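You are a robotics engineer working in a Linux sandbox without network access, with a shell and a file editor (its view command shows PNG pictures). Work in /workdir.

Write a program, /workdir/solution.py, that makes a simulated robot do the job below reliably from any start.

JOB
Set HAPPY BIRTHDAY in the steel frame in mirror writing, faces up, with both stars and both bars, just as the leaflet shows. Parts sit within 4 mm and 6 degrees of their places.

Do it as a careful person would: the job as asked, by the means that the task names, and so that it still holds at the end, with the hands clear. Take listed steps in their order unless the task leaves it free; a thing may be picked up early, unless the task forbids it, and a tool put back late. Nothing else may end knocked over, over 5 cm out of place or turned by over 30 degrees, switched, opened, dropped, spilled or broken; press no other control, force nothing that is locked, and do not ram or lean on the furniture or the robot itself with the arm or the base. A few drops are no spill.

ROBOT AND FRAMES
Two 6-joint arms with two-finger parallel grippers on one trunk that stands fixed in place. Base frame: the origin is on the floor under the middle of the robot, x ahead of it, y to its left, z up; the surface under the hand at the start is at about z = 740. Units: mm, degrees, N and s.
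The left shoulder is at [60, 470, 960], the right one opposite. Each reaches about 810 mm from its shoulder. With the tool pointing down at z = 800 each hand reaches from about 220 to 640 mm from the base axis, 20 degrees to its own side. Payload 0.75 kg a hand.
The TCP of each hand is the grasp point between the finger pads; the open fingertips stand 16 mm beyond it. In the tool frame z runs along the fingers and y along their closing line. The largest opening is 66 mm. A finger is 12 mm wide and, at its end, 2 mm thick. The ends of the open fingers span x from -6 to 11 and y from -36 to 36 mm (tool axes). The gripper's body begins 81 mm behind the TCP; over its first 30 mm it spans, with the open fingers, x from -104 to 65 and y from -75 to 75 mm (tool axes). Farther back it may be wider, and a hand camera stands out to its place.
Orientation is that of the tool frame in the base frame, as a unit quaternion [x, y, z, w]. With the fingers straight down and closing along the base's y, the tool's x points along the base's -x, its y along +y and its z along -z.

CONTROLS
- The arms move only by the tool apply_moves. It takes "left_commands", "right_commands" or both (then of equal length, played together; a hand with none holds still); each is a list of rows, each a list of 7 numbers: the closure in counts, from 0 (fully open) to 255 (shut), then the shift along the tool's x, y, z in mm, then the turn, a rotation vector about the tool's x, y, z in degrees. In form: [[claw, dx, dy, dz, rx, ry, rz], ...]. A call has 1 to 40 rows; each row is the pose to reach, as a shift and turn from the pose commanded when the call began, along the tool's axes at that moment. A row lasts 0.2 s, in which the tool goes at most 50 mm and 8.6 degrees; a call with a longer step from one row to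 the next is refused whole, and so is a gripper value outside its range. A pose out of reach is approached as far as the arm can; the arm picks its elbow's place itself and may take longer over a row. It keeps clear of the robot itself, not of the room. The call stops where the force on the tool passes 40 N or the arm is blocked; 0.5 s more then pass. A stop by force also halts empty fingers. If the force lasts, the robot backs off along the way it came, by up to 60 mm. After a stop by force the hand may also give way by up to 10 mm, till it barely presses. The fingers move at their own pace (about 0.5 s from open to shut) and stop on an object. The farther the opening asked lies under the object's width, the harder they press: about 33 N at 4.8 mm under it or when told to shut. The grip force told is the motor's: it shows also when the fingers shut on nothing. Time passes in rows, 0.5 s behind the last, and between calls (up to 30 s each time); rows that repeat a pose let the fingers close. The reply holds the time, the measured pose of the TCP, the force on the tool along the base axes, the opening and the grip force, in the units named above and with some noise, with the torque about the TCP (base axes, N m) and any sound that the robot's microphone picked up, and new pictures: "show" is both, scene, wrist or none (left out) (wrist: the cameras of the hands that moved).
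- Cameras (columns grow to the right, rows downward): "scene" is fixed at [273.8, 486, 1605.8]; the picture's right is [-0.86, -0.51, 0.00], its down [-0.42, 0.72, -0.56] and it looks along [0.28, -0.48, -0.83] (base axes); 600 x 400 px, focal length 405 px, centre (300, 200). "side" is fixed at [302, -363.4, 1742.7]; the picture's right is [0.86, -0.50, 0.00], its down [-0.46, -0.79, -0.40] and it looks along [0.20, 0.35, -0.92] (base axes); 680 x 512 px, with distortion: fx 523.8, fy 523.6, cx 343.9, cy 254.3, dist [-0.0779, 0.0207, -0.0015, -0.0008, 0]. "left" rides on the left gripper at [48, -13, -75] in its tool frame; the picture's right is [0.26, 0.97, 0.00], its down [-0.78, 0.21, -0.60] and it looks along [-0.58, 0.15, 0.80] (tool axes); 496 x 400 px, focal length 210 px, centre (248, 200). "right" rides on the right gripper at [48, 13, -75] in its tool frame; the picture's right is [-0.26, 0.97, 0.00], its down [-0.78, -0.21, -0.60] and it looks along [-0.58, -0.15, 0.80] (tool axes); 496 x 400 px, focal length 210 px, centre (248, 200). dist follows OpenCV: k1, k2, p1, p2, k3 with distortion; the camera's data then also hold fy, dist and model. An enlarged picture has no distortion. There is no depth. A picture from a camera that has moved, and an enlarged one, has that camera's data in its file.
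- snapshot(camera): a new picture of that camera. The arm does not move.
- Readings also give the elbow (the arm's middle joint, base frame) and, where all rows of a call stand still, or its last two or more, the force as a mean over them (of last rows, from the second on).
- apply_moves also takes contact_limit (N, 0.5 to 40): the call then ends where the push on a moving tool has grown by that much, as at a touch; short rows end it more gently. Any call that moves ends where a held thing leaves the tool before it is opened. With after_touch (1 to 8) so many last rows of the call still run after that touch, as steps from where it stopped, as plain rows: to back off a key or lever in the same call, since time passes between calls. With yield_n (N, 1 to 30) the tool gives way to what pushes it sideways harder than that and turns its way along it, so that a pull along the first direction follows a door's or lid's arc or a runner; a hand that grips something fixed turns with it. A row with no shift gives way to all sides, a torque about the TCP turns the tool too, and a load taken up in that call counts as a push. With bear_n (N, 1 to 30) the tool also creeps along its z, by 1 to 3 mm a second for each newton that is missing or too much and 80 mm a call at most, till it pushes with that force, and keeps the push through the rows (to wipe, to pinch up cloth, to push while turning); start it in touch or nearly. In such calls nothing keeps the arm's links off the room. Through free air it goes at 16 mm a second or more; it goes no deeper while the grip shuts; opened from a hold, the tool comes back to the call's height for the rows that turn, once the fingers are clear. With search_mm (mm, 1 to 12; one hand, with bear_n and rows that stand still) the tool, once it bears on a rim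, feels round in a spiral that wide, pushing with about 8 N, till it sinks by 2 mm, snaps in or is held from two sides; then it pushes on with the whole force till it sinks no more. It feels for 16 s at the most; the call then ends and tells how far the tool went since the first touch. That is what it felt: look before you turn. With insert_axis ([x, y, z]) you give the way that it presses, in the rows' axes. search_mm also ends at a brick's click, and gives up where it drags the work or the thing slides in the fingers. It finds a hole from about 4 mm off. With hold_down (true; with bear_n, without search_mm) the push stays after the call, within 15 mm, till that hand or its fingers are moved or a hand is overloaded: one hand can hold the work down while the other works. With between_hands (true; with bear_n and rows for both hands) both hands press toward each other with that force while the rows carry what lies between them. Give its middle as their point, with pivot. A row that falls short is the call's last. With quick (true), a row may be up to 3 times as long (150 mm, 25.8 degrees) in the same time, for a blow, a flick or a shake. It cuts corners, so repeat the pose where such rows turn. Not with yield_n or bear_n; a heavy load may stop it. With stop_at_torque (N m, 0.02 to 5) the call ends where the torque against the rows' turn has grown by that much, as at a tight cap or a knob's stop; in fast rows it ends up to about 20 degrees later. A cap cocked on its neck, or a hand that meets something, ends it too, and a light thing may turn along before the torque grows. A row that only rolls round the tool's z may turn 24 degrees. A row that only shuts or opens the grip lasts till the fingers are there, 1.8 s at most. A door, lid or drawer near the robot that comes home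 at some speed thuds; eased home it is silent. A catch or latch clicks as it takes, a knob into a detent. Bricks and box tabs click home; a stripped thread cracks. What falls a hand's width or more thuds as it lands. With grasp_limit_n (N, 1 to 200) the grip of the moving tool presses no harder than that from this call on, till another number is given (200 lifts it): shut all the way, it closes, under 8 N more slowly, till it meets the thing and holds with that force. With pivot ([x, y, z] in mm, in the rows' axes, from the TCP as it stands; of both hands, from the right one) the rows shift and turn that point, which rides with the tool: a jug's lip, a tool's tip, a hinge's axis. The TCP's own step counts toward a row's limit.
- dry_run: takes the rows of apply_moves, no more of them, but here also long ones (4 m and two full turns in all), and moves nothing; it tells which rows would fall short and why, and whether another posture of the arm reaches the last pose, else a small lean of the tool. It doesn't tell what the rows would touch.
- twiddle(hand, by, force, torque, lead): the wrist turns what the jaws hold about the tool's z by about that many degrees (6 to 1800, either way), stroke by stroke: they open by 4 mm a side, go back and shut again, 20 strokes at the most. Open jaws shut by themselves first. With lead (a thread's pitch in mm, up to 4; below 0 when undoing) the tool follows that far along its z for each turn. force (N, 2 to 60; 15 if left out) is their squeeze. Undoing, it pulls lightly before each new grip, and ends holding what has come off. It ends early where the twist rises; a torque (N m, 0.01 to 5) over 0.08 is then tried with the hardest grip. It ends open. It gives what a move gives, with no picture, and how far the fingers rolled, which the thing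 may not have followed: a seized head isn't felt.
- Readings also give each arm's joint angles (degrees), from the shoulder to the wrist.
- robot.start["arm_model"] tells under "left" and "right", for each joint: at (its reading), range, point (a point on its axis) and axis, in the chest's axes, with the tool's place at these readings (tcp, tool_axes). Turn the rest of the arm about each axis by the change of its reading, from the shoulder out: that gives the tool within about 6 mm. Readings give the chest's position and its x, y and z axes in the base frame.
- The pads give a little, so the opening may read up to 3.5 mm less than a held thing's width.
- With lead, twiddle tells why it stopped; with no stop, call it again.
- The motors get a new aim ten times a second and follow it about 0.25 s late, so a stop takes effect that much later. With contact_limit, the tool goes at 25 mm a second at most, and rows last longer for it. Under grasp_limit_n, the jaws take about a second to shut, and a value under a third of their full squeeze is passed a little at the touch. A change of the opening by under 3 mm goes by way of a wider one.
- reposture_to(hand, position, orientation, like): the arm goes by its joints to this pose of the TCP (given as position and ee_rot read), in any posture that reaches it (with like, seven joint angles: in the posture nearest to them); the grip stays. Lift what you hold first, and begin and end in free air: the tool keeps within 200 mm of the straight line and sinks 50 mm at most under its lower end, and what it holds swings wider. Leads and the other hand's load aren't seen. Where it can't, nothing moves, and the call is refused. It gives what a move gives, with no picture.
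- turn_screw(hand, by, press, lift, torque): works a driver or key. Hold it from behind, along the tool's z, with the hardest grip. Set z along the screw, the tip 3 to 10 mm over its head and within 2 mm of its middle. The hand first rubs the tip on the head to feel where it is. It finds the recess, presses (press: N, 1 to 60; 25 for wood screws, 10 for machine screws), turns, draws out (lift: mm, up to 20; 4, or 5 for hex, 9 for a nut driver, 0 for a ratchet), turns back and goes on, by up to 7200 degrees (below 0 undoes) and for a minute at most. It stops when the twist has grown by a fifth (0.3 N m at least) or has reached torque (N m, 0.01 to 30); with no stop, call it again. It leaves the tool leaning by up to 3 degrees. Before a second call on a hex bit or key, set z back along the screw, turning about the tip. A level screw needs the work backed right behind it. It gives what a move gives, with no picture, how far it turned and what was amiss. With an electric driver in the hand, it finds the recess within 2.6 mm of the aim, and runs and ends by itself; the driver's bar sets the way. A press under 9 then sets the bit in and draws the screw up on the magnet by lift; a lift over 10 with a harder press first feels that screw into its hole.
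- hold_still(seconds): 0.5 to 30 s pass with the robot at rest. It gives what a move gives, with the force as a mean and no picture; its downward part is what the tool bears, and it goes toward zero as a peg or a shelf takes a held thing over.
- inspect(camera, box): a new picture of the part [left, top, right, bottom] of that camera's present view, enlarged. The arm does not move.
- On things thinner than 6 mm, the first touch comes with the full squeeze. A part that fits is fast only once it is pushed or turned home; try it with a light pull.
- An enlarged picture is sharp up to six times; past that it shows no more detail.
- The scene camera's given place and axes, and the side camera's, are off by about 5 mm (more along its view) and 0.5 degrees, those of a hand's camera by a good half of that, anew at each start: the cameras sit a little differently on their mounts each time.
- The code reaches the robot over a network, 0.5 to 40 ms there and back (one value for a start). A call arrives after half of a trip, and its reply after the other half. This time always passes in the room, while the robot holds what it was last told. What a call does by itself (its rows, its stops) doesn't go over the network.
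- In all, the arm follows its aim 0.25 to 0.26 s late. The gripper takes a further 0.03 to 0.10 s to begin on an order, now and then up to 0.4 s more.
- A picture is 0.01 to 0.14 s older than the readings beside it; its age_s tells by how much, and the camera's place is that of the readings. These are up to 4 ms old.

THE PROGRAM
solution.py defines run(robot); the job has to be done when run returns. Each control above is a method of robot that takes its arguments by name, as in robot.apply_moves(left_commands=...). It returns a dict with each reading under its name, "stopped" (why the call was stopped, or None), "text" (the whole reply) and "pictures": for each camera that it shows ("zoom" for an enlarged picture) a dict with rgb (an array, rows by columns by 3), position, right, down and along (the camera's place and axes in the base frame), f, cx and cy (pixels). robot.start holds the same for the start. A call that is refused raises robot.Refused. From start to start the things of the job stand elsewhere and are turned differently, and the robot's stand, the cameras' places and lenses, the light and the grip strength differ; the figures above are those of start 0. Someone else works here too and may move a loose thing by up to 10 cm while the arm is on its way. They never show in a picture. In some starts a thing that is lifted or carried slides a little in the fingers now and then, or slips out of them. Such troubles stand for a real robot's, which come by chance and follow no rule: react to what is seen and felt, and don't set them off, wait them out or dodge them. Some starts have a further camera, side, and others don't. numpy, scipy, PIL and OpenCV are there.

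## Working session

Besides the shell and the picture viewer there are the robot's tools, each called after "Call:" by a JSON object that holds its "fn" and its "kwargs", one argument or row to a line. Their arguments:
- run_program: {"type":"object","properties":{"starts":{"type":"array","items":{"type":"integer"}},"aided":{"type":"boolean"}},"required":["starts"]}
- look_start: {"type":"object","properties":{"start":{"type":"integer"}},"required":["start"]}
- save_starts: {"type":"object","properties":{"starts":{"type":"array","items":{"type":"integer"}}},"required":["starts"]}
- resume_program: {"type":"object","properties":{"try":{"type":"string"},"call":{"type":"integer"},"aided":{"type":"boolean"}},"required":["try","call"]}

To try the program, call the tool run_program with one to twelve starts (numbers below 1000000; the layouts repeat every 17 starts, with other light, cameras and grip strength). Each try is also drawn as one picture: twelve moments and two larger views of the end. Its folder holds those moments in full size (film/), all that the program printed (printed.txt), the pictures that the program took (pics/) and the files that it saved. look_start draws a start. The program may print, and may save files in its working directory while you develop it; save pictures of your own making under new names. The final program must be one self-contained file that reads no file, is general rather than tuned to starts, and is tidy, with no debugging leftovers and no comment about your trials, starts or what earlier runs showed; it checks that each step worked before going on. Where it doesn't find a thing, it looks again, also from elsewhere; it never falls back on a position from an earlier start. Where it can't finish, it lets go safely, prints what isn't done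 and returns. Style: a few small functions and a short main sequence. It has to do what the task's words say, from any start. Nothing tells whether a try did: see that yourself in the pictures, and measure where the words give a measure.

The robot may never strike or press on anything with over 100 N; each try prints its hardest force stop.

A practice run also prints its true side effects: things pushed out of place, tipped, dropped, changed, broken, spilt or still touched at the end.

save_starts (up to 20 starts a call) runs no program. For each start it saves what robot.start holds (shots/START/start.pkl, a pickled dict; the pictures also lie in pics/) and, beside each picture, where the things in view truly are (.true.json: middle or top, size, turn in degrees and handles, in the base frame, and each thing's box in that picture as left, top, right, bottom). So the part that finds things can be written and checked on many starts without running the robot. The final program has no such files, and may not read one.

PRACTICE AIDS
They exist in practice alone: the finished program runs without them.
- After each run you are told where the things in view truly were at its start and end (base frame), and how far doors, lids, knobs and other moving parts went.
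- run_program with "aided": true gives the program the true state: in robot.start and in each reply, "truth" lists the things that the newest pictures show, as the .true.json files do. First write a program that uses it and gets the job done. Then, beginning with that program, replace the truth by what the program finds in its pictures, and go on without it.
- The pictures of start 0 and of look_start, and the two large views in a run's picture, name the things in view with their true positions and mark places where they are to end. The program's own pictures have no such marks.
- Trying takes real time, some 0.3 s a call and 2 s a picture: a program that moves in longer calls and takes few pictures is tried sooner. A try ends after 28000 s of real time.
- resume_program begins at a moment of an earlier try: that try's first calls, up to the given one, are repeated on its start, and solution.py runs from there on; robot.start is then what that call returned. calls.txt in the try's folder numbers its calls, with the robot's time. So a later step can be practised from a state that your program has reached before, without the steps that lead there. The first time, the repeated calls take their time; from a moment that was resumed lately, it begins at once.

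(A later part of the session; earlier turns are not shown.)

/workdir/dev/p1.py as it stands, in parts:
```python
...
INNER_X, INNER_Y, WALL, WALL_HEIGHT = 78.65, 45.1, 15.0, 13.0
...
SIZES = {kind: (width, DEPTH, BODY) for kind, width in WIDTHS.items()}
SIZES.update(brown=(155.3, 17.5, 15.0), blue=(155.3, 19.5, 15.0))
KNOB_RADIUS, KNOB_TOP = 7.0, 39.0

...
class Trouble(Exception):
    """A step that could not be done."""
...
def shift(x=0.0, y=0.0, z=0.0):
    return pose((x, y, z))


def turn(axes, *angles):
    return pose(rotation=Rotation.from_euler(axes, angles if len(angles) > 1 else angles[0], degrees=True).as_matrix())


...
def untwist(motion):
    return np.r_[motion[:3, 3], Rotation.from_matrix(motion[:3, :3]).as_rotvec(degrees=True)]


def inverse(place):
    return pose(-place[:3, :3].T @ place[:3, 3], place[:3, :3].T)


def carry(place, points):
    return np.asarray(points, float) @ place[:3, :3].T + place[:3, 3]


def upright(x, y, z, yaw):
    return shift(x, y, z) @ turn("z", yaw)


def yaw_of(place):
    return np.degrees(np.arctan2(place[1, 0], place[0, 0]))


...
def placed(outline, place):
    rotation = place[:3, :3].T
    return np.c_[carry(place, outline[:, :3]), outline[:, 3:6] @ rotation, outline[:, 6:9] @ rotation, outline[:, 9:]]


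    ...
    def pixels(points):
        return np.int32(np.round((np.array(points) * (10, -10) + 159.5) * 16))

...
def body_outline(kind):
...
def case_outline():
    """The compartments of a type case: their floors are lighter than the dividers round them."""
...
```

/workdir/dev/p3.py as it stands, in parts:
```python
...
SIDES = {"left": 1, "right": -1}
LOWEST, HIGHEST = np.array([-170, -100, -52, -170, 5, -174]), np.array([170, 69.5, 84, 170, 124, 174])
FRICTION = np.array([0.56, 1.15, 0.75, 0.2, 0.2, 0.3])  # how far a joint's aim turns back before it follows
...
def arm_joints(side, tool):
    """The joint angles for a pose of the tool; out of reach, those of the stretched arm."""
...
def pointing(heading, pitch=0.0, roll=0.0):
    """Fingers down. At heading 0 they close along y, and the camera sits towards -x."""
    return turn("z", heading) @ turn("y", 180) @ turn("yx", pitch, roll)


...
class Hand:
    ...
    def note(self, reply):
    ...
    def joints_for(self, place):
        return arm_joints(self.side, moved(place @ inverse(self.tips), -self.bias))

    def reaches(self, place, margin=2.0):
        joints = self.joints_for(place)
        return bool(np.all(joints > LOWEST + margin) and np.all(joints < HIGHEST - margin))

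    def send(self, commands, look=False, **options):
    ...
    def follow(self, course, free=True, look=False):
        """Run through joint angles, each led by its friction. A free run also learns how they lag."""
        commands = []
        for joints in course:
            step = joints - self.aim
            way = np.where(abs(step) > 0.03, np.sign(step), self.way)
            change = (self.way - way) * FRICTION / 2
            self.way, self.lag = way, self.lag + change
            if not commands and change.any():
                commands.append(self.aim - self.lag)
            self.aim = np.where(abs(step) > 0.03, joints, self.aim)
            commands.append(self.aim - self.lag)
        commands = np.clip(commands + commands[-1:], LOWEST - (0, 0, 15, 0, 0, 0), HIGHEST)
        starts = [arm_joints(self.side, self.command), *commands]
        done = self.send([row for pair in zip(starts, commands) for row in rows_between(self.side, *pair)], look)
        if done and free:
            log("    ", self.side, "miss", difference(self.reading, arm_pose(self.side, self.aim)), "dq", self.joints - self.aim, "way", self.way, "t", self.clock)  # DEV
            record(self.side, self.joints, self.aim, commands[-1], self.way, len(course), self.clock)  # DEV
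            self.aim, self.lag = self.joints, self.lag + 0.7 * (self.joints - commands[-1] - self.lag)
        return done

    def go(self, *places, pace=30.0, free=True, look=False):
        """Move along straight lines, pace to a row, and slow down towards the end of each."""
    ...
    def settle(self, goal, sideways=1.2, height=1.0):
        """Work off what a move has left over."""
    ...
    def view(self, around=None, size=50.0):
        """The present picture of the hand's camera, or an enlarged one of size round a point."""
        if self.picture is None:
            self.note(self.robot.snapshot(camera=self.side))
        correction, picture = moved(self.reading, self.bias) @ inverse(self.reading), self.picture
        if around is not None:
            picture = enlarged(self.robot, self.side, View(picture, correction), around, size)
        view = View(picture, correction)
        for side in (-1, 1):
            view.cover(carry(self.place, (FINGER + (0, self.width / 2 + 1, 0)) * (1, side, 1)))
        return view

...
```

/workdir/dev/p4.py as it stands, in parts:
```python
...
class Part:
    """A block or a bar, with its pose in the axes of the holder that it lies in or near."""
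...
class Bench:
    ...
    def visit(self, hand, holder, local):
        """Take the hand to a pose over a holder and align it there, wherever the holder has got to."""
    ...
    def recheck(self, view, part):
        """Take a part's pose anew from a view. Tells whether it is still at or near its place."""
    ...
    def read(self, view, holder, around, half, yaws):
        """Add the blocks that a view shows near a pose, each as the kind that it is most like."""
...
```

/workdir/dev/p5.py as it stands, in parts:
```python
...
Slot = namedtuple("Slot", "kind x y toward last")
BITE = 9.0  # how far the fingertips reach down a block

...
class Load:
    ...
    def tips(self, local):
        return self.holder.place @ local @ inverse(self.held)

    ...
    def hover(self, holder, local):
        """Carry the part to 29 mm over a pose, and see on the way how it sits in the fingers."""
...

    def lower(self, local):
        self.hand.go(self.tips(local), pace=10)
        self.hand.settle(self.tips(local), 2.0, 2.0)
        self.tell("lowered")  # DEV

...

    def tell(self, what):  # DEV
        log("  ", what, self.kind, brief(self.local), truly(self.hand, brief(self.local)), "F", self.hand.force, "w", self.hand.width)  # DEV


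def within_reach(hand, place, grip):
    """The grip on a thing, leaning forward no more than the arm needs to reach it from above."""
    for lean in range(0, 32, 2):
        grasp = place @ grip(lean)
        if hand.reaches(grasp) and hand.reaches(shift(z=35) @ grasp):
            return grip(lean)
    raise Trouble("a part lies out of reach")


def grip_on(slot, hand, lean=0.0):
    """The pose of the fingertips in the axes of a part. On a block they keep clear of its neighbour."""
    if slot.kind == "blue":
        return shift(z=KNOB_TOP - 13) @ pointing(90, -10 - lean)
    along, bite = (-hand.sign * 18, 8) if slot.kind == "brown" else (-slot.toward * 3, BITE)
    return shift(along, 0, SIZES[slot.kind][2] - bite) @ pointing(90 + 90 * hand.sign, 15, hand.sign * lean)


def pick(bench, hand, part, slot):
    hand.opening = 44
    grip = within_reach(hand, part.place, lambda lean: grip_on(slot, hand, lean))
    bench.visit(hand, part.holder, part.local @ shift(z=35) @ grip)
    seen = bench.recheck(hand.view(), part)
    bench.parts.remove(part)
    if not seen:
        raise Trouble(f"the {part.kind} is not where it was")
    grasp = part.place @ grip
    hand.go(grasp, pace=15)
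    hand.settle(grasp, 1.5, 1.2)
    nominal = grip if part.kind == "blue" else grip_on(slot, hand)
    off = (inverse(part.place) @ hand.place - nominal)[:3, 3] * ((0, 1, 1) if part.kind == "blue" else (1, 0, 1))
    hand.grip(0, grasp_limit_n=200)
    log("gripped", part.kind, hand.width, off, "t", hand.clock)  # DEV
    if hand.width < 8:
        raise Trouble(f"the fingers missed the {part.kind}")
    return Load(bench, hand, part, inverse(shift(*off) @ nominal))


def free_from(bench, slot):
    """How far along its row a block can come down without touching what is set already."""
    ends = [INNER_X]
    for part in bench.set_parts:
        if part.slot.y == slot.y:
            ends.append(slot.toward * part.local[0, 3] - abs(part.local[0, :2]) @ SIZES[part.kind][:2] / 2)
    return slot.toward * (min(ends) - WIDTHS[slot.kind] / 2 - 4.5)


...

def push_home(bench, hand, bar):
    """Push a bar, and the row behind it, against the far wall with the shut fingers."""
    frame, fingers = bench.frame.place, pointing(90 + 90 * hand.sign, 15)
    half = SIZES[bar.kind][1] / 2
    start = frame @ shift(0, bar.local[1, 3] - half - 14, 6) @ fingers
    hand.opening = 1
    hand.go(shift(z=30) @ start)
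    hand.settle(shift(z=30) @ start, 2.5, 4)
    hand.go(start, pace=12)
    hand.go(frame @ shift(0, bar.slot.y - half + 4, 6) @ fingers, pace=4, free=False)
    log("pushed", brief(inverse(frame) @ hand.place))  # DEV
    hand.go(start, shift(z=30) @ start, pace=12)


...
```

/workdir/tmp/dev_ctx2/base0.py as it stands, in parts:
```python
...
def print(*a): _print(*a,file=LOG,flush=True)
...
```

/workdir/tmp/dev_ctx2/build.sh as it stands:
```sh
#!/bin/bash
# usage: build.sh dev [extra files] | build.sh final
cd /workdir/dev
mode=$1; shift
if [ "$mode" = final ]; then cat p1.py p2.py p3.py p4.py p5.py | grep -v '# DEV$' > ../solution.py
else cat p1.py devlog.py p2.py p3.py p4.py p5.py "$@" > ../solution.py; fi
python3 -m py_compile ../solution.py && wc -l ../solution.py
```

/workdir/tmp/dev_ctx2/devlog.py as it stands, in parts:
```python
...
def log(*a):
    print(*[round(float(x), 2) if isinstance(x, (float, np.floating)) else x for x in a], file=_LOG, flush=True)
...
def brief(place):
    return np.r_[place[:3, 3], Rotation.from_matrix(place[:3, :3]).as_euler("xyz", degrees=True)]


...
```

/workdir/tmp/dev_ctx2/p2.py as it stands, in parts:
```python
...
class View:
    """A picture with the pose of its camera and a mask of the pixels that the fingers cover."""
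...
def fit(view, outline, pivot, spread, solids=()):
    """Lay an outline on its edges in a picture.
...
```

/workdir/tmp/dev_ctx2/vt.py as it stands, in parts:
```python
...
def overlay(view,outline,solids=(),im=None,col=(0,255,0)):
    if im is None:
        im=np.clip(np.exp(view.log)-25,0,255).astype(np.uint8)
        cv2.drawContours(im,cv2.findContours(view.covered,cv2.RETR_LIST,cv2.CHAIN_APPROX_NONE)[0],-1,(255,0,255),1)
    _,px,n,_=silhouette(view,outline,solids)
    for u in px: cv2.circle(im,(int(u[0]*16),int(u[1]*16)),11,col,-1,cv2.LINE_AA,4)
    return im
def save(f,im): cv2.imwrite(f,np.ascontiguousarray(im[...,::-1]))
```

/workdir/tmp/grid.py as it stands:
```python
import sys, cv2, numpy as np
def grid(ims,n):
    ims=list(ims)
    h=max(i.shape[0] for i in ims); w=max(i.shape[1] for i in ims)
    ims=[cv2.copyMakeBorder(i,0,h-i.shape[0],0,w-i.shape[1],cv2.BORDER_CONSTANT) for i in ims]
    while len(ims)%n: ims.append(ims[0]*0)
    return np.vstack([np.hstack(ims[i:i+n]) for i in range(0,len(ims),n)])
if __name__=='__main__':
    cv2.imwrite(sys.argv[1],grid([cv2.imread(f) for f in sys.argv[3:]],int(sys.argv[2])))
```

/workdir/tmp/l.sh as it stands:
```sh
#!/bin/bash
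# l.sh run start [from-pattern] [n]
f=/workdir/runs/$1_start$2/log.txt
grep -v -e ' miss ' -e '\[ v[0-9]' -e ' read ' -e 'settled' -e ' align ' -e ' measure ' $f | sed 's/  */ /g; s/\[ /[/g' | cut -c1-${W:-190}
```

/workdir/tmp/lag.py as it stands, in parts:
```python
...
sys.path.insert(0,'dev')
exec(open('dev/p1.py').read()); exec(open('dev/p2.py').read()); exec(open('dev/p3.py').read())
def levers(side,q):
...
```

View /workdir/tmp/a.png

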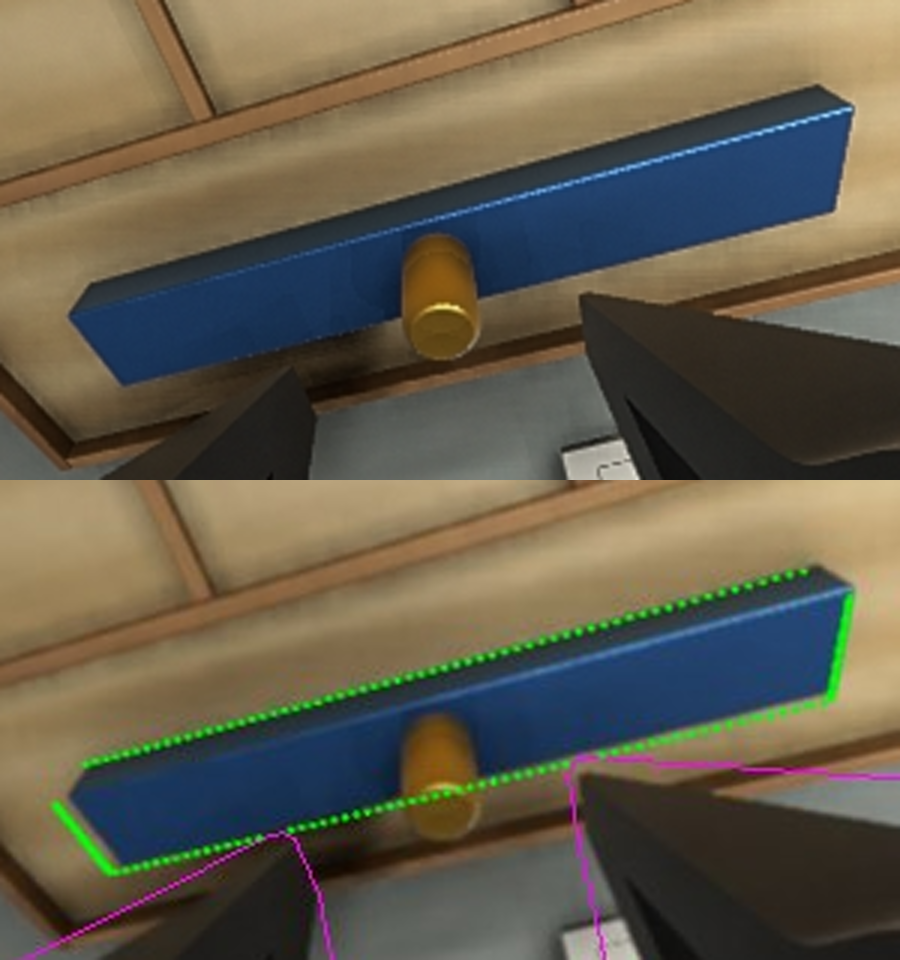

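```bash
cd /workdir && cat dev/vt.py; cat runs/011_start16/pics/402_right.json; grep -e refound runs/011_start16/log.txt runs/011_start2/log.txt; ls runs/011_start2/pics | tail -3
```

```text
import sys, pickle, time; sys.path.insert(0,'/workdir/dev'); sys.path.insert(0,'/workdir/tmp')
from grid import grid
import numpy as np, cv2
np.set_printoptions(precision=2,suppress=True,linewidth=200)
log=print
for f in ('p1','p2','p3'): exec(open(f'/workdir/dev/{f}.py').read())
def overlay(view,outline,solids=(),im=None,col=(0,255,0)):
    if im is None:
        im=np.clip(np.exp(view.log)-25,0,255).astype(np.uint8)
        cv2.drawContours(im,cv2.findContours(view.covered,cv2.RETR_LIST,cv2.CHAIN_APPROX_NONE)[0],-1,(255,0,255),1)
    _,px,n,_=silhouette(view,outline,solids)
    for u in px: cv2.circle(im,(int(u[0]*16),int(u[1]*16)),11,col,-1,cv2.LINE_AA,4)
    return im
def save(f,im): cv2.imwrite(f,np.ascontiguousarray(im[...,::-1]))
{"position": [587.3, -282.2, 881.2], "right": [0.2883, 0.9575, 0.0065], "down": [0.6474, -0.1999, 0.7354], "along": [0.7056, -0.2078, -0.6775], "f": 209.6, "cx": 248.0, "cy": 200.0, "age_s": 0.13}runs/011_start16/log.txt:refound left case [572.69 217.01 748.     0.     0.   -92.14]
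runs/011_start16/log.txt:refound right case [ 554.78 -301.2   748.      0.      0.    -92.09]
runs/011_start16/log.txt:refound frame [599.97 -54.29 750.     0.     0.   -80.45]
runs/011_start16/log.txt:refound frame [423.97 -23.6  750.     0.     0.   -94.6 ]
runs/011_start16/log.txt:refound frame [313.61 -28.33 750.     0.     0.   -96.52]
runs/011_start2/log.txt:refound left case [558.48 223.17 748.     0.     0.   -85.24]
runs/011_start2/log.txt:refound right case [ 574.48 -345.65  748.      0.      0.    -89.65]
runs/011_start2/log.txt:refound frame [ 602.16  -73.    750.      0.      0.   -105.97]
runs/011_start2/log.txt:refound frame [ 559.81  -36.08  750.      0.      0.   -106.15]
runs/011_start2/log.txt:refound frame [ 538.53  -21.59  750.      0.      0.   -106.06]
runs/011_start2/log.txt:refound frame [358.59 -18.71 750.     0.     0.   -98.87]
runs/011_start2/log.txt:refound frame [316.42 -28.57 750.     0.     0.   -98.97]
397_right.png
398_left.json
398_left.png
```

```bash
cd /workdir && cat >> dev/vt.py <<'E'
import json
def load(path):
    d=json.load(open(path.replace('.png','.json'))); d['rgb']=cv2.imread(path)[...,::-1]; return d
E
cat > tmp/bars.py <<'E'
exec(open('/workdir/dev/vt.py').read())
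import glob
def aligned(path,case):
    v=View(load(path))
    for sp in ((8,8,5,3,3,3),(1.5,1.5,1,.5,.5,.5)):
        m,sh=fit(v,placed(case_outline(),case),v.eye@shift(z=90),sp)
        v.eye=inverse(m)@v.eye
    return v,sh
def dims(v,case,kind):
    P=case@shift(0,94)
    o=body_outline(kind); out=[]
    m,sh=fit(v,placed(o,P),P,(0.01,2,0,0,0,2)); P=m@P
    for ax in (3,4):
        for s in (-1,1):
            e=o[o[:,ax]*s>.5]
            if len(e)<25: e=np.vstack([e,e])
            sp=np.zeros(6); sp[ax-3]=2
            m,sh=fit(v,placed(e,P),P,sp); out+=[untwist(inverse(P)@m@P)[ax-3],sh]
    return np.array(out),P
ims=[]
for run,case,names in (('011_start16',upright(554.78,-301.2,748,-92.09),['402_right','014_right']),('011_start2',upright(574.48,-345.65,748,-89.65),['397_right'])):
    zs=sorted(glob.glob(f'runs/{run}/pics/*_zoom.png'))
    for p in [f'runs/{run}/pics/{n}.png' for n in names]+zs[5:6]:
        try: v,sh=aligned(p,case)
        except Exception as e: print(p,e); continue
        d,P=dims(v,case,'blue'); print(p,round(sh,2),d)
        im=overlay(v,placed(body_outline('blue'),P))
        for z in (15,39):
            for a in np.radians(range(0,360,15)):
                u=v.pixels(carry(P,(7*np.cos(a),7*np.sin(a),z))); cv2.circle(im,(int(u[0]*16),int(u[1]*16)),8,(255,0,0),-1,cv2.LINE_AA,4)
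        u=v.pixels(carry(P,(0,0,25))).astype(int); ims.append(cv2.resize(cv2.getRectSubPix(im,(80,80),tuple(map(float,u))),None,fx=4,fy=4,interpolation=cv2.INTER_CUBIC))
for run,case in (('011_start16',upright(572.69,217.01,748,-92.14)),('011_start2',upright(558.48,223.17,748,-85.24))):
    p=sorted(glob.glob(f'runs/{run}/pics/*_zoom.png'))[2]
    v,sh=aligned(p,case); print(p,round(sh,2),dims(v,case,'brown')[0])
save('tmp/a.png',np.hstack(ims))
E
python3 tmp/bars.py
```

```text
runs/011_start16/pics/402_right.png 0.94 [ 1.82  0.97 -2.25  1.    4.9   1.   -1.61  0.95]
runs/011_start16/pics/014_right.png [Errno 2] No such file or directory: 'runs/011_start16/pics/014_right.json'
runs/011_start16/pics/017_zoom.png 0.89 [ 0.71  1.   -1.27  1.    0.59  1.   -0.54  0.94]
runs/011_start2/pics/397_right.png 0.97 [ 1.88  0.97 -2.12  1.    0.39  1.   -1.58  0.94]
runs/011_start2/pics/017_zoom.png 0.87 [ 0.69  1.   -1.18  1.    0.41  1.   -0.38  0.95]
runs/011_start16/pics/010_zoom.png 0.89 [ 0.64  1.   -0.31  1.    0.04  1.   -0.03  0.98]
runs/011_start2/pics/010_zoom.png 0.88 [ 0.82  1.   -0.46  1.   -0.03  1.    0.02  1.  ]
```

View /workdir/tmp/a.png

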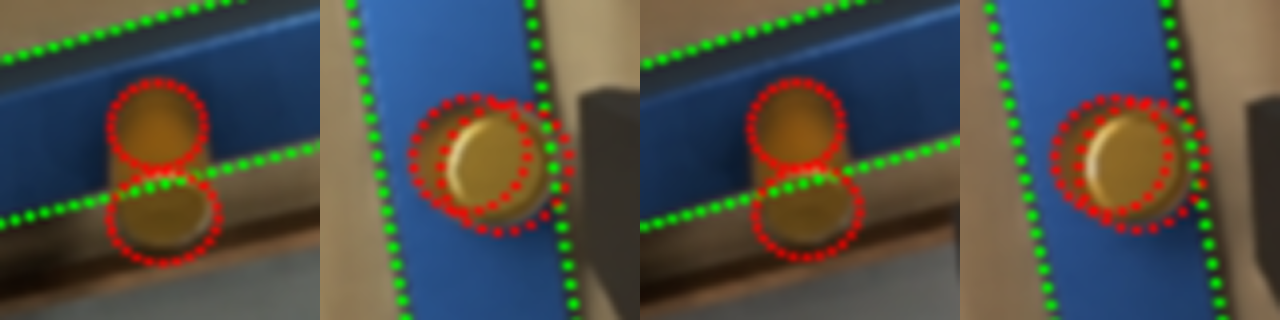

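```bash
cd /workdir && cat > tmp/bars2.py <<'E'
src=open('/workdir/tmp/bars.py').read(); exec(src[:src.index('ims=[]')])
R16,R2=upright(554.78,-301.2,748,-92.09),upright(574.48,-345.65,748,-89.65)
L16,L2=upright(572.69,217.01,748,-92.14),upright(558.48,223.17,748,-85.24)
V={'blue':[(aligned(p,c)[0],c) for p,c in (('runs/011_start16/pics/402_right.png',R16),('runs/011_start16/pics/017_zoom.png',R16),('runs/011_start2/pics/397_right.png',R2),('runs/011_start2/pics/017_zoom.png',R2))],
   'brown':[(aligned(p,c)[0],c) for p,c in (('runs/011_start16/pics/010_zoom.png',L16),('runs/011_start2/pics/010_zoom.png',L2))]}
for kind,opts in (('blue',[(155.3,19.5,12),(155,19.5,13),(155,19.5,11)]),('brown',[(155.3,17.5,13),(155.3,17.5,14)])):
    for o in opts:
        SIZES[kind]=o; print(kind,o)
        for v,c in V[kind]: print('   ',dims(v,c,kind)[0][::2])
E
python3 tmp/bars2.py; grep -h 'measure brown' runs/011_start{1,2,7,16}/log.txt | awk 'NR<9'
```

```text
blue (155.3, 19.5, 12)
    [ 0.11  0.    4.51 -0.07]
    [-0.06  0.07  0.29 -0.26]
    [ 0.16 -0.06  0.07 -0.09]
    [-0.1   0.08  0.15 -0.13]
blue (155, 19.5, 13)
    [ 0.52 -0.6   4.73 -0.45]
    [ 0.05 -0.23  0.39 -0.36]
    [ 0.58 -0.6   0.29 -0.47]
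    [ 0.02 -0.19  0.24 -0.21]
blue (155, 19.5, 11)
    [-0.6   0.89  4.26  0.3 ]
    [-0.47  0.66  0.2  -0.17]
    [-0.55  0.77 -0.16  0.26]
    [-0.5   0.65  0.06 -0.05]
brown (155.3, 17.5, 13)
    [-0.25  0.2  -0.18  0.19]
    [-0.02  0.11 -0.23  0.2 ]
brown (155.3, 17.5, 14)
    [ 0.19 -0.05 -0.07  0.07]
    [ 0.4  -0.17 -0.13  0.11]
  measure brown [ 1.36  0.06  0.    0.    0.   -0.14] 1.0 
  measure brown [ 0.29 -0.03 -1.33 -0.32  0.32 -0.58] 1.0 
  measure brown [ 1.45  0.43  0.    0.    0.   -0.13] 1.0 
  measure brown [ 0.4   0.15 -0.93 -0.16 -0.01 -0.43] 0.95 
  measure brown [-0.88 -0.1   0.    0.    0.   -0.11] 1.0 
  measure brown [ 0.14 -0.04  0.    0.    0.   -0.11] 0.99 
  measure brown [-0.33 -0.12  0.    0.    0.    0.02] 0.99 
  measure brown [ 0.34 -0.11  0.    0.    0.   -0.58] 1.0 
```

```bash
cd /workdir && sed -i 's/SIZES.update(brown=(155.3, 17.5, 15.0), blue=(155.3, 19.5, 15.0))/SIZES.update(brown=(155.3, 17.7, 13.2), blue=(155.3, 19.4, 12.0))/; s/KNOB_RADIUS, KNOB_TOP = 7.0, 39.0/KNOB_TOP = 34.0/' dev/p1.py && cat > tmp/lean.py <<'E'
exec(open('/workdir/dev/vt.py').read())
import glob
T=inverse(shift(4,0,16))
for s in range(17):
    th=json.load(open(f'shots/{s}/pics/000_scene.true.json')) if False else None
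    fs=glob.glob(f'shots/{s}/pics/*.true.json'); things={}
    for f in fs:
        d=json.load(open(f)); d=d['things'] if isinstance(d,dict) else d
        for t in d: things[(t['name'],tuple(t['centre']))]=t
    things=list(things.values())
    def get(n): return [t for t in things if t['name'].endswith(n)]
    try: B=get('letter b')[0]; R=get('letter r')[0]
    except IndexError: print(s,'missing'); continue
    L=upright(*B['centre'][:2],748,B['yaw'])@shift(-70,-31); Rc=upright(*R['centre'][:2],748,R['yaw'])@shift(-70,-31)
    out=[]
    for side,f in (('left',lambda l:L@shift(-18,94,6)@pointing(180,15,l)),('left',lambda l:L@shift(-40,94,6)@pointing(180,22,l)),('left',lambda l:L@shift(70,31,11)@pointing(180,15,l)),('right',lambda l:Rc@shift(-70,31,11)@pointing(0,15,-l)),('right',lambda l:Rc@shift(0,94,22)@pointing(90,-10-l))):
        out.append([next((l for l in range(0,40,2) if min(arm_joints(side,shift(z=z)@f(l)@T)[2] for z in (0,35))>lim),99) for lim in (-42,-50)])
    print(s,out)
E
python3 tmp/lean.py
```

```text
0 [[14, 10], [12, 8], [4, 0], [0, 0], [4, 0]]
1 [[12, 8], [8, 4], [4, 2], [0, 0], [0, 0]]
2 [[12, 8], [8, 4], [6, 2], [0, 0], [6, 2]]
3 [[16, 12], [12, 10], [8, 4], [0, 0], [0, 0]]
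4 [[18, 14], [12, 10], [14, 10], [0, 0], [4, 0]]
5 [[12, 10], [10, 6], [6, 2], [0, 0], [4, 2]]
6 [[16, 14], [14, 10], [10, 6], [0, 0], [4, 0]]
7 [[14, 10], [10, 6], [4, 2], [0, 0], [0, 0]]
8 [[16, 12], [10, 6], [14, 8], [0, 0], [6, 4]]
9 [[18, 14], [14, 10], [12, 8], [0, 0], [6, 2]]
10 [[16, 14], [14, 10], [10, 6], [0, 0], [0, 0]]
11 [[16, 12], [12, 8], [8, 4], [2, 0], [10, 6]]
12 [[16, 14], [14, 10], [10, 6], [0, 0], [2, 0]]
13 [[16, 14], [14, 10], [10, 6], [0, 0], [4, 2]]
14 [[18, 14], [14, 10], [12, 8], [0, 0], [4, 0]]
15 [[18, 14], [16, 12], [10, 8], [0, 0], [0, 0]]
16 [[16, 12], [14, 10], [8, 6], [0, 0], [4, 0]]
```

```bash
cd /workdir
python3 - <<'E'
p=open('dev/p3.py').read()
p=p.replace('''            self.note(self.robot.snapshot(camera=self.side))
''','''            self.picture = self.robot.snapshot(camera=self.side)["pictures"][self.side]
''')
p=p.replace('''LOWEST, HIGHEST = np.array([-170, -100, -52, -170, 5, -174])''','''LOWEST, HIGHEST = np.array([-170, -100, -67, -170, 5, -174])''')
p=p.replace('''    def reaches(self, place, margin=2.0):
        joints = self.joints_for(place)
        return bool(np.all(joints > LOWEST + margin) and np.all(joints < HIGHEST - margin))
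''','''    def reaches(self, place, elbow=-45.0):
        """Whether a pose lies within the joints' ranges, with the elbow no straighter than given."""
        joints = self.joints_for(place)
        return bool(np.all(joints > LOWEST + 3) and np.all(joints < HIGHEST - 3) and joints[2] > elbow)
''')
p=p.replace("LOWEST - (0, 0, 15, 0, 0, 0), HIGHEST)","LOWEST, HIGHEST)")
open('dev/p3.py','w').write(p)

p=open('dev/p5.py').read()
p=p.replace("BITE = 9.0","BITE = 8.0")
a=p.index("    def lower(self, local):"); b=p.index("    def tell(")
p=p[:a]+'''    def steer(self, local, sideways=2.0, height=2.0):
        self.hand.go(self.tips(local), pace=10)
        self.hand.settle(self.tips(local), sideways, height)
        self.tell("steered")  # DEV

    def slide(self, local):
        self.hand.go(self.tips(local), pace=4, free=False)
        self.tell("slid")  # DEV

    def enter(self, course):
        """Slide along course(lead), aiming ever farther beyond what guides the part, until it gets down."""
        for lead in (5, 9, 13):
            for local in course(lead):
                self.slide(local)
            if self.local[2, 3] < local[2, 3] + 4:
                return
        raise Trouble(f"the {self.kind} does not go in")

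    def release(self):
        """Let go and draw the fingers up. Returns the part as it should now stand."""
        hand, local = self.hand, self.local
        hand.load = None
        hand.grip(self.width + (24 if self.kind == "blue" else 9))
        hand.go(shift(z=30) @ hand.place, pace=10)
        part = Part(self.kind, self.holder, self.holder.place @ upright(*local[:2, 3], 0, yaw_of(local)))
        self.bench.parts.append(part)
        return part

'''+p[b:]
p=p.replace('''        if hand.reaches(grasp) and hand.reaches(shift(z=35) @ grasp):
''','''        if all(hand.reaches(shift(z=z) @ grasp, -40 - 0.6 * lean) for z in (0, 35)):
''')
p=p.replace('''(-hand.sign * 18, 8) if''','''(-hand.sign * 18, 7) if''')
a=p.index("def pick("); b=p.index("    hand.go(grasp, pace=15)\n    hand.settle(grasp, 1.5, 1.2)")
p=p[:a]+'''def pick(bench, hand, part, slot):
    def grip():
        return within_reach(hand, part.place, lambda lean: grip_on(slot, hand, lean))

    hand.opening, hand.bias = SIZES[part.kind][1] + 17, hand.biases.get(part.holder, hand.bias)
    bench.visit(hand, part.holder, part.local @ shift(z=35) @ grip())
    seen = bench.recheck(hand.view(), part)
    bench.parts.remove(part)
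    if not seen:
        raise Trouble(f"the {part.kind} is not where it was")
    grasp = part.place @ grip()
    log("grasp", part.kind, brief(grasp), hand.joints_for(grasp))  # DEV
'''+p[b:]
p=p.replace('nominal = grip if part.kind == "blue" else grip_on(slot, hand)','nominal = grip() if part.kind == "blue" else grip_on(slot, hand)')
a=p.index("def free_from("); b=p.index("def push_home(")
p=p[:a]+'''def room_for(bench, slot):
    """The x and y at which a part would just touch its neighbours, as they stand now."""
    ends, edges = [INNER_X], [INNER_Y]
    for part in bench.set_parts:
        half = abs(part.local[:2, :2]) @ SIZES[part.kind][:2] / 2
        if part.slot.y == slot.y:
            ends.append(slot.toward * part.local[0, 3] - half[0])
        else:
            edges.append(part.local[1, 3] - half[1])
    width, depth, _ = SIZES[slot.kind]
    return slot.toward * (min(ends) - width / 2), min(edges) - depth / 2


def lay_block(bench, load, slot):
    """Lower a block clear of its neighbours and close up. The fingers stay above the wall or the bar."""
    x, y = np.subtract(room_for(bench, slot), (4.5 * slot.toward, 4.5))
    load.hover(bench.frame, shift(x, y))
    height = max(WALL_HEIGHT + 3.5 + inverse(load.held)[2, 3] * -1, 1.0)
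    if slot.last:
        load.steer(shift(x, y, WALL_HEIGHT + 1.5))
        load.enter(lambda lead: [shift(slot.x + lead * slot.toward, y, z) for z in (WALL_HEIGHT + 1, height)])
    else:
        load.steer(shift(x, y, height + 1), 2.5, 3)
    load.steer(shift(slot.x - 0.8 * slot.toward, slot.y - 1.2, height), 1.5, 1.2)
    if load.local[2, 3] > height + 4:
        raise Trouble(f"the {slot.kind} does not go in")


def lay_bar(bench, load, slot):
    """Dip one end of a bar into the frame, slide it up to the wall and lower the other end.

    The brown bar keeps room for a finger behind it. The blue one is slid up to the row first.
    """
    x, y = slot.x - 6 * slot.toward, room_for(bench, slot)[1] - (18 if slot.kind == "brown" else 4)
    level, dip = shift(z=WALL_HEIGHT + 1.5), shift(z=10) @ turn("y", 5 * slot.toward)

    def course(lead):
        end, back = slot.x + lead * slot.toward, y if slot.kind == "brown" else slot.y + 2 * lead
        return [shift(x, back) @ level, shift(x, back) @ dip, shift(end, back) @ dip, shift(end, back, -1)]

    load.hover(bench.frame, shift(x, y))
    load.steer(shift(x, y) @ level)
    load.enter(course)
    load.slide(shift(slot.x, y if slot.kind == "brown" else slot.y))


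'''+p[b:]
p=p.replace("inverse(load.held)[2, 3] * -1","0 - inverse(load.held)[2, 3]").replace("WALL_HEIGHT + 3.5 + 0 - inverse","WALL_HEIGHT + 3.5 - inverse")
p=p.replace("bar.local[1, 3] - half - 14, 6)","bar.local[1, 3] - half - 12, 6)")
open('dev/p5.py','w').write(p)
E
dev/build.sh dev; tmp/l.sh 011 2 | grep -e pinch -e drag -e refound | sed -n 3,30p | cut -c1-130
```

```text
1099 ../solution.py
refound frame [602.16 -73. 750. 0. 0. -105.97]
refound frame [559.81 -36.08 750. 0. 0. -106.15]
refound frame [538.53 -21.59 750. 0. 0. -106.06]
pinch 14.7
drag [463.95 -9.61] [475.53 -18.77 752.98 179.15 -20.05 73.12] 6.76 15.5 [16.7 10.9 -5.9]
drag [438.95 -9.14] [459.33 -25.26 753.85 179.03 -19.81 74.81] 6.65 15.2 [15.2 8. -5.1]
drag [414.06 -6.88] [442.23 -29.59 754.67 178.71 -19.86 76.36] 5.73 15.0 [13.9 5.2 -13.6]
drag [389.29 -3.44] [427.99 -30.39 755.49 178.84 -20.05 77.24] 3.98 14.9 [15.4 4. -7.3]
drag [364.56 0.21] [408.62 -29.89 756.04 178.4 -20.4 78.16] 1.68 15.0 [16.5 0.1 -5.6]
drag [339.81 3.73] [391.27 -27.18 756.79 178.32 -20.71 78.84] 0.0 15.0 [16.6 -2.5 -2. ]
drag [318.09 5.14] [373.38 -23.15 757.11 177.95 -20.78 79.66] 0.0 15.1 [16.2 -1. -4.3]
drag [298.43 4.84] [353.41 -21.19 757.41 178.02 -20.81 80.71] 0.0 15.1 [17.1 2.3 -8.3]
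drag [277.66 4.55] [332.74 -18.6 757.84 178.03 -21.05 81.29] 0.0 15.1 [17.9 3.5 -4.9]
drag [256. 3.99] [311.21 -16.52 758.48 177.84 -21.28 81.99] 0.0 15.1 [17.3 0. -1. ]
refound frame [358.59 -18.71 750. 0. 0. -98.87]
pinch 14.8
drag [282.52 -11.83] [298.87 -17.59 754.95 178.99 -20.14 80.52] 7.18 15.4 [11.6 9.6 -10.5]
drag [257.52 -11.65] [282.19 -22.41 755.94 178.9 -20.06 80.54] 7.36 15.0 [11.3 6.7 -11.7]
drag [235.44 -9.4 ] [267.2 -22.28 756.89 178.97 -19.72 80.93] 6.6 14.8 [13.5 2.8 -7.3]
drag [228.31 -8.4 ] [264.99 -22.14 757.01 178.96 -19.88 81.1 ] 5.71 14.7 [15. 3.1 -5.5]
refound frame [316.42 -28.57 750. 0. 0. -98.97]
```

Call:
{"fn": "run_program", "kwargs": {
  "starts": [0,4,7,3,5],
  "aided": true
}}

```text
start 0: the program ran to its end; ended at 590 s after 380 calls; force stops 0; side effects: none; picture: runs/012_start0/film.png
truly, at the start (base frame, mm): steel type frame middle [589.0, -50.0, 751.0], turned -60.0 degrees; star ornament middle [463.0, -283.0, 760.0], turned -83.0 degrees; wood letter h middle [521.0, 166.0, 760.0], turned -94.0 degrees; wood letter a middle [593.0, 301.0, 760.0], turned -94.0 degrees; wood letter p middle [586.0, -267.0, 760.0], turned -83.0 degrees; wood letter p middle [595.0, -336.0, 760.0], turned -83.0 degrees; wood letter y middle [534.0, -344.0, 760.0], turned -83.0 degrees; star ornament middle [472.0, -352.0, 760.0], turned -83.0 degrees; wood letter b middle [582.0, 162.0, 760.0], turned -94.0 degrees; wood letter i middle [464.0, 241.0, 760.0], turned -94.0 degrees; wood letter r middle [604.0, -406.0, 760.0], turned -83.0 degrees; wood letter t middle [525.0, -275.0, 760.0], turned -83.0 degrees; wood letter h middle [469.0, 311.0, 760.0], turned -94.0 degrees; wood letter d middle [531.0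, 306.0, 760.0], turned -94.0 degrees; wood letter a middle [588.0, 232.0, 760.0], turned -94.0 degrees; wood letter y middle [542.0, -414.0, 760.0], turned -83.0 degrees
truly, at the end (base frame, mm): steel type frame middle [303.0, 5.0, 751.0], turned -90.0 degrees; star ornament middle [335.0, 70.0, 761.0], turned -90.0 degrees; wood letter h middle [292.0, 7.0, 761.0], turned -90.0 degrees; wood letter a middle [291.0, 47.0, 761.0], turned -90.0 degrees; wood letter p middle [335.0, 6.0, 761.0], turned -90.0 degrees; wood letter p middle [335.0, 24.0, 761.0], turned -90.0 degrees; wood letter y middle [291.0, 70.0, 761.0], turned -90.0 degrees; star ornament middle [336.0, -58.0, 761.0], turned -90.0 degrees; wood letter b middle [292.0, -64.0, 761.0], turned -90.0 degrees; wood letter i middle [292.0, -49.0, 761.0], turned -90.0 degrees; wood letter r middle [292.0, -32.0, 761.0], turned -90.0 degrees; wood letter t middle [292.0, -12.0, 761.0], turned -90.0 degrees; wood letter h middle [335.0, -34.0, 761.0], turned -90.0 degrees; wood letter d middle [292.0, 27.0, 761.0], turned -90.0 degrees; wood letter a middle [335.0, -13.0, 761.0], turned -90.0 degrees; wood letter y middle [335.0, 45.0, 761.0], turned -90.0 degrees

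start 4: the program ran to its end; ended at 608 s after 390 calls; force stops 0; side effects: none; picture: runs/012_start4/film.png
truly, at the start (base frame, mm): steel type frame middle [608.0, -59.0, 751.0], turned -120.0 degrees; star ornament middle [462.0, -288.0, 760.0], turned -81.0 degrees; wood letter h middle [540.0, 119.0, 760.0], turned -87.0 degrees; wood letter a middle [594.0, 263.0, 760.0], turned -87.0 degrees; wood letter p middle [585.0, -269.0, 760.0], turned -81.0 degrees; wood letter p middle [595.0, -338.0, 760.0], turned -81.0 degrees; wood letter y middle [534.0, -348.0, 760.0], turned -81.0 degrees; star ornament middle [473.0, -357.0, 760.0], turned -81.0 degrees; wood letter b middle [602.0, 123.0, 760.0], turned -87.0 degrees; wood letter i middle [474.0, 186.0, 760.0], turned -87.0 degrees; wood letter r middle [606.0, -407.0, 760.0], turned -81.0 degrees; wood letter t middle [523.0, -278.0, 760.0], turned -81.0 degrees; wood letter h middle [470.0, 256.0, 760.0], turned -87.0 degrees; wood letter d middle [532.0, 259.0, 760.0], turned -87.0 degrees; wood letter a middle [598.0, 193.0, 760.0], turned -87.0 degrees; wood letter y middle [545.0, -417.0, 760.0], turned -81.0 degrees
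truly, at the end (base frame, mm): steel type frame middle [312.0, -41.0, 751.0], turned -97.0 degrees; star ornament middle [352.0, 20.0, 761.0], turned -97.0 degrees; wood letter h middle [301.0, -37.0, 761.0], turned -97.0 degrees; wood letter a middle [306.0, 3.0, 761.0], turned -97.0 degrees; wood letter p middle [346.0, -27.0, 761.0], turned -97.0 degrees; wood letter p middle [344.0, -44.0, 761.0], turned -97.0 degrees; wood letter y middle [349.0, -6.0, 761.0], turned -97.0 degrees; star ornament middle [336.0, -108.0, 761.0], turned -97.0 degrees; wood letter b middle [293.0, -108.0, 761.0], turned -97.0 degrees; wood letter i middle [294.0, -93.0, 761.0], turned -97.0 degrees; wood letter r middle [297.0, -76.0, 761.0], turned -97.0 degrees; wood letter t middle [299.0, -56.0, 761.0], turned -97.0 degrees; wood letter h middle [339.0, -84.0, 761.0], turned -97.0 degrees; wood letter d middle [304.0, -17.0, 761.0], turned -97.0 degrees; wood letter a middle [342.0, -63.0, 761.0], turned -97.0 degrees; wood letter y middle [309.0, 25.0, 761.0], turned -97.0 degrees

start 7: the program ran to its end; ended at 580 s after 370 calls; force stops 0; side effects: none; picture: runs/012_start7/film.png
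truly, at the start (base frame, mm): steel type frame middle [616.0, -41.0, 751.0], turned -68.0 degrees; star ornament middle [459.0, -263.0, 760.0], turned -89.0 degrees; wood letter h middle [531.0, 165.0, 760.0], turned -90.0 degrees; wood letter a middle [594.0, 305.0, 760.0], turned -90.0 degrees; wood letter p middle [583.0, -260.0, 760.0], turned -89.0 degrees; wood letter p middle [585.0, -330.0, 760.0], turned -89.0 degrees; wood letter y middle [523.0, -331.0, 760.0], turned -89.0 degrees; star ornament middle [461.0, -333.0, 760.0], turned -89.0 degrees; wood letter b middle [593.0, 165.0, 760.0], turned -90.0 degrees; wood letter i middle [470.0, 236.0, 760.0], turned -90.0 degrees; wood letter r middle [586.0, -400.0, 760.0], turned -89.0 degrees; wood letter t middle [521.0, -261.0, 760.0], turned -89.0 degrees; wood letter h middle [470.0, 306.0, 760.0], turned -90.0 degrees; wood letter d middle [532.0, 305.0, 760.0], turned -90.0 degrees; wood letter a middle [594.0, 235.0, 760.0], turned -90.0 degrees; wood letter y middle [524.0, -401.0, 760.0], turned -89.0 degrees
truly, at the end (base frame, mm): steel type frame middle [307.0, -30.0, 751.0], turned -97.0 degrees; star ornament middle [347.0, 31.0, 761.0], turned -97.0 degrees; wood letter h middle [296.0, -27.0, 761.0], turned -97.0 degrees; wood letter a middle [301.0, 14.0, 761.0], turned -97.0 degrees; wood letter p middle [339.0, -34.0, 761.0], turned -97.0 degrees; wood letter p middle [341.0, -16.0, 761.0], turned -97.0 degrees; wood letter y middle [344.0, 5.0, 761.0], turned -97.0 degrees; star ornament middle [332.0, -98.0, 761.0], turned -97.0 degrees; wood letter b middle [288.0, -97.0, 761.0], turned -97.0 degrees; wood letter i middle [290.0, -82.0, 761.0], turned -97.0 degrees; wood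 letter r middle [292.0, -65.0, 761.0], turned -97.0 degrees; wood letter t middle [294.0, -45.0, 761.0], turned -97.0 degrees; wood letter h middle [335.0, -74.0, 761.0], turned -97.0 degrees; wood letter d middle [299.0, -6.0, 761.0], turned -97.0 degrees; wood letter a middle [337.0, -53.0, 761.0], turned -97.0 degrees; wood letter y middle [304.0, 37.0, 761.0], turned -97.0 degrees

start 3: the program ran to its end; ended at 234 s after 134 calls; force stops 0; side effects: none; picture: runs/012_start3/film.png
truly, at the start (base frame, mm): steel type frame middle [513.0, -38.0, 751.0], turned -88.0 degrees; star ornament middle [475.0, -228.0, 760.0], turned -101.0 degrees; wood letter h middle [533.0, 152.0, 760.0], turned -91.0 degrees; wood letter a middle [599.0, 290.0, 760.0], turned -91.0 degrees; wood letter p middle [597.0, -251.0, 760.0], turned -101.0 degrees; wood letter p middle [584.0, -319.0, 760.0], turned -101.0 degrees; wood letter y middle [523.0, -308.0, 760.0], turned -101.0 degrees; star ornament middle [462.0, -297.0, 760.0], turned -101.0 degrees; wood letter b middle [595.0, 151.0, 760.0], turned -91.0 degrees; wood letter i middle [473.0, 224.0, 760.0], turned -91.0 degrees; wood letter r middle [571.0, -388.0, 760.0], turned -101.0 degrees; wood letter t middle [536.0, -239.0, 760.0], turned -101.0 degrees; wood letter h middle [475.0, 294.0, 760.0], turned -91.0 degrees; wood letter d middle [537.0, 292.0, 760.0], turned -91.0 degrees; wood letter a middle [597.0, 220.0, 760.0], turned -91.0 degrees; wood letter y middle [510.0, -377.0, 760.0], turned -101.0 degrees
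truly, at the end (base frame, mm): steel type frame middle [329.0, -11.0, 751.0], turned -95.0 degrees; star ornament middle [367.0, 50.0, 761.0], turned -95.0 degrees; wood letter h middle [533.0, 152.0, 760.0], turned -91.0 degrees; wood letter a middle [599.0, 290.0, 760.0], turned -91.0 degrees; wood letter p middle [362.0, 4.0, 761.0], turned -95.0 degrees; wood letter p middle [360.0, -15.0, 761.0], turned -95.0 degrees; wood letter y middle [365.0, 25.0, 761.0], turned -95.0 degrees; star ornament middle [462.0, -297.0, 760.0], turned -101.0 degrees; wood letter b middle [595.0, 151.0, 760.0], turned -91.0 degrees; wood letter i middle [473.0, 224.0, 760.0], turned -91.0 degrees; wood letter r middle [571.0, -388.0, 760.0], turned -101.0 degrees; wood letter t middle [536.0, -239.0, 760.0], turned -101.0 degrees; wood letter h middle [475.0, 294.0, 760.0], turned -91.0 degrees; wood letter d middle [537.0, 292.0, 760.0], turned -91.0 degrees; wood letter a middle [597.0, 220.0, 760.0], turned -91.0 degrees; wood letter y middle [510.0, -377.0, 760.0], turned -101.0 degrees
Not done: the left hand does not see the left case

start 5: the program ran to its end; ended at 603 s after 384 calls; force stops 0; side effects: none; picture: runs/012_start5/film.png
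truly, at the start (base frame, mm): steel type frame middle [592.0, -54.0, 751.0], turned -58.0 degrees; star ornament middle [466.0, -286.0, 760.0], turned -81.0 degrees; wood letter h middle [523.0, 151.0, 760.0], turned -91.0 degrees; wood letter a middle [587.0, 290.0, 760.0], turned -91.0 degrees; wood letter p middle [588.0, -266.0, 760.0], turned -81.0 degrees; wood letter p middle [600.0, -335.0, 760.0], turned -81.0 degrees; wood letter y middle [538.0, -345.0, 760.0], turned -81.0 degrees; star ornament middle [477.0, -355.0, 760.0], turned -81.0 degrees; wood letter b middle [585.0, 150.0, 760.0], turned -91.0 degrees; wood letter i middle [462.0, 222.0, 760.0], turned -91.0 degrees; wood letter r middle [611.0, -404.0, 760.0], turned -81.0 degrees; wood letter t middle [527.0, -276.0, 760.0], turned -81.0 degrees; wood letter h middle [463.0, 292.0, 760.0], turned -91.0 degrees; wood letter d middle [525.0, 291.0, 760.0], turned -91.0 degrees; wood letter a middle [586.0, 220.0, 760.0], turned -91.0 degrees; wood letter y middle [550.0, -414.0, 760.0], turned -81.0 degrees
truly, at the end (base frame, mm): steel type frame middle [310.0, -20.0, 751.0], turned -93.0 degrees; star ornament middle [346.0, 43.0, 761.0], turned -94.0 degrees; wood letter h middle [299.0, -17.0, 761.0], turned -94.0 degrees; wood letter a middle [301.0, 23.0, 761.0], turned -94.0 degrees; wood letter p middle [342.0, -21.0, 761.0], turned -94.0 degrees; wood letter p middle [343.0, -4.0, 761.0], turned -94.0 degrees; wood letter y middle [345.0, 17.0, 761.0], turned -94.0 degrees; star ornament middle [338.0, -86.0, 761.0], turned -93.0 degrees; wood letter b middle [295.0, -88.0, 761.0], turned -94.0 degrees; wood letter i middle [296.0, -73.0, 761.0], turned -93.0 degrees; wood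 letter r middle [297.0, -56.0, 761.0], turned -94.0 degrees; wood letter t middle [298.0, -36.0, 761.0], turned -94.0 degrees; wood letter h middle [340.0, -61.0, 761.0], turned -93.0 degrees; wood letter d middle [300.0, 3.0, 761.0], turned -94.0 degrees; wood letter a middle [341.0, -40.0, 761.0], turned -93.0 degrees; wood letter y middle [303.0, 46.0, 761.0], turned -94.0 degrees
```

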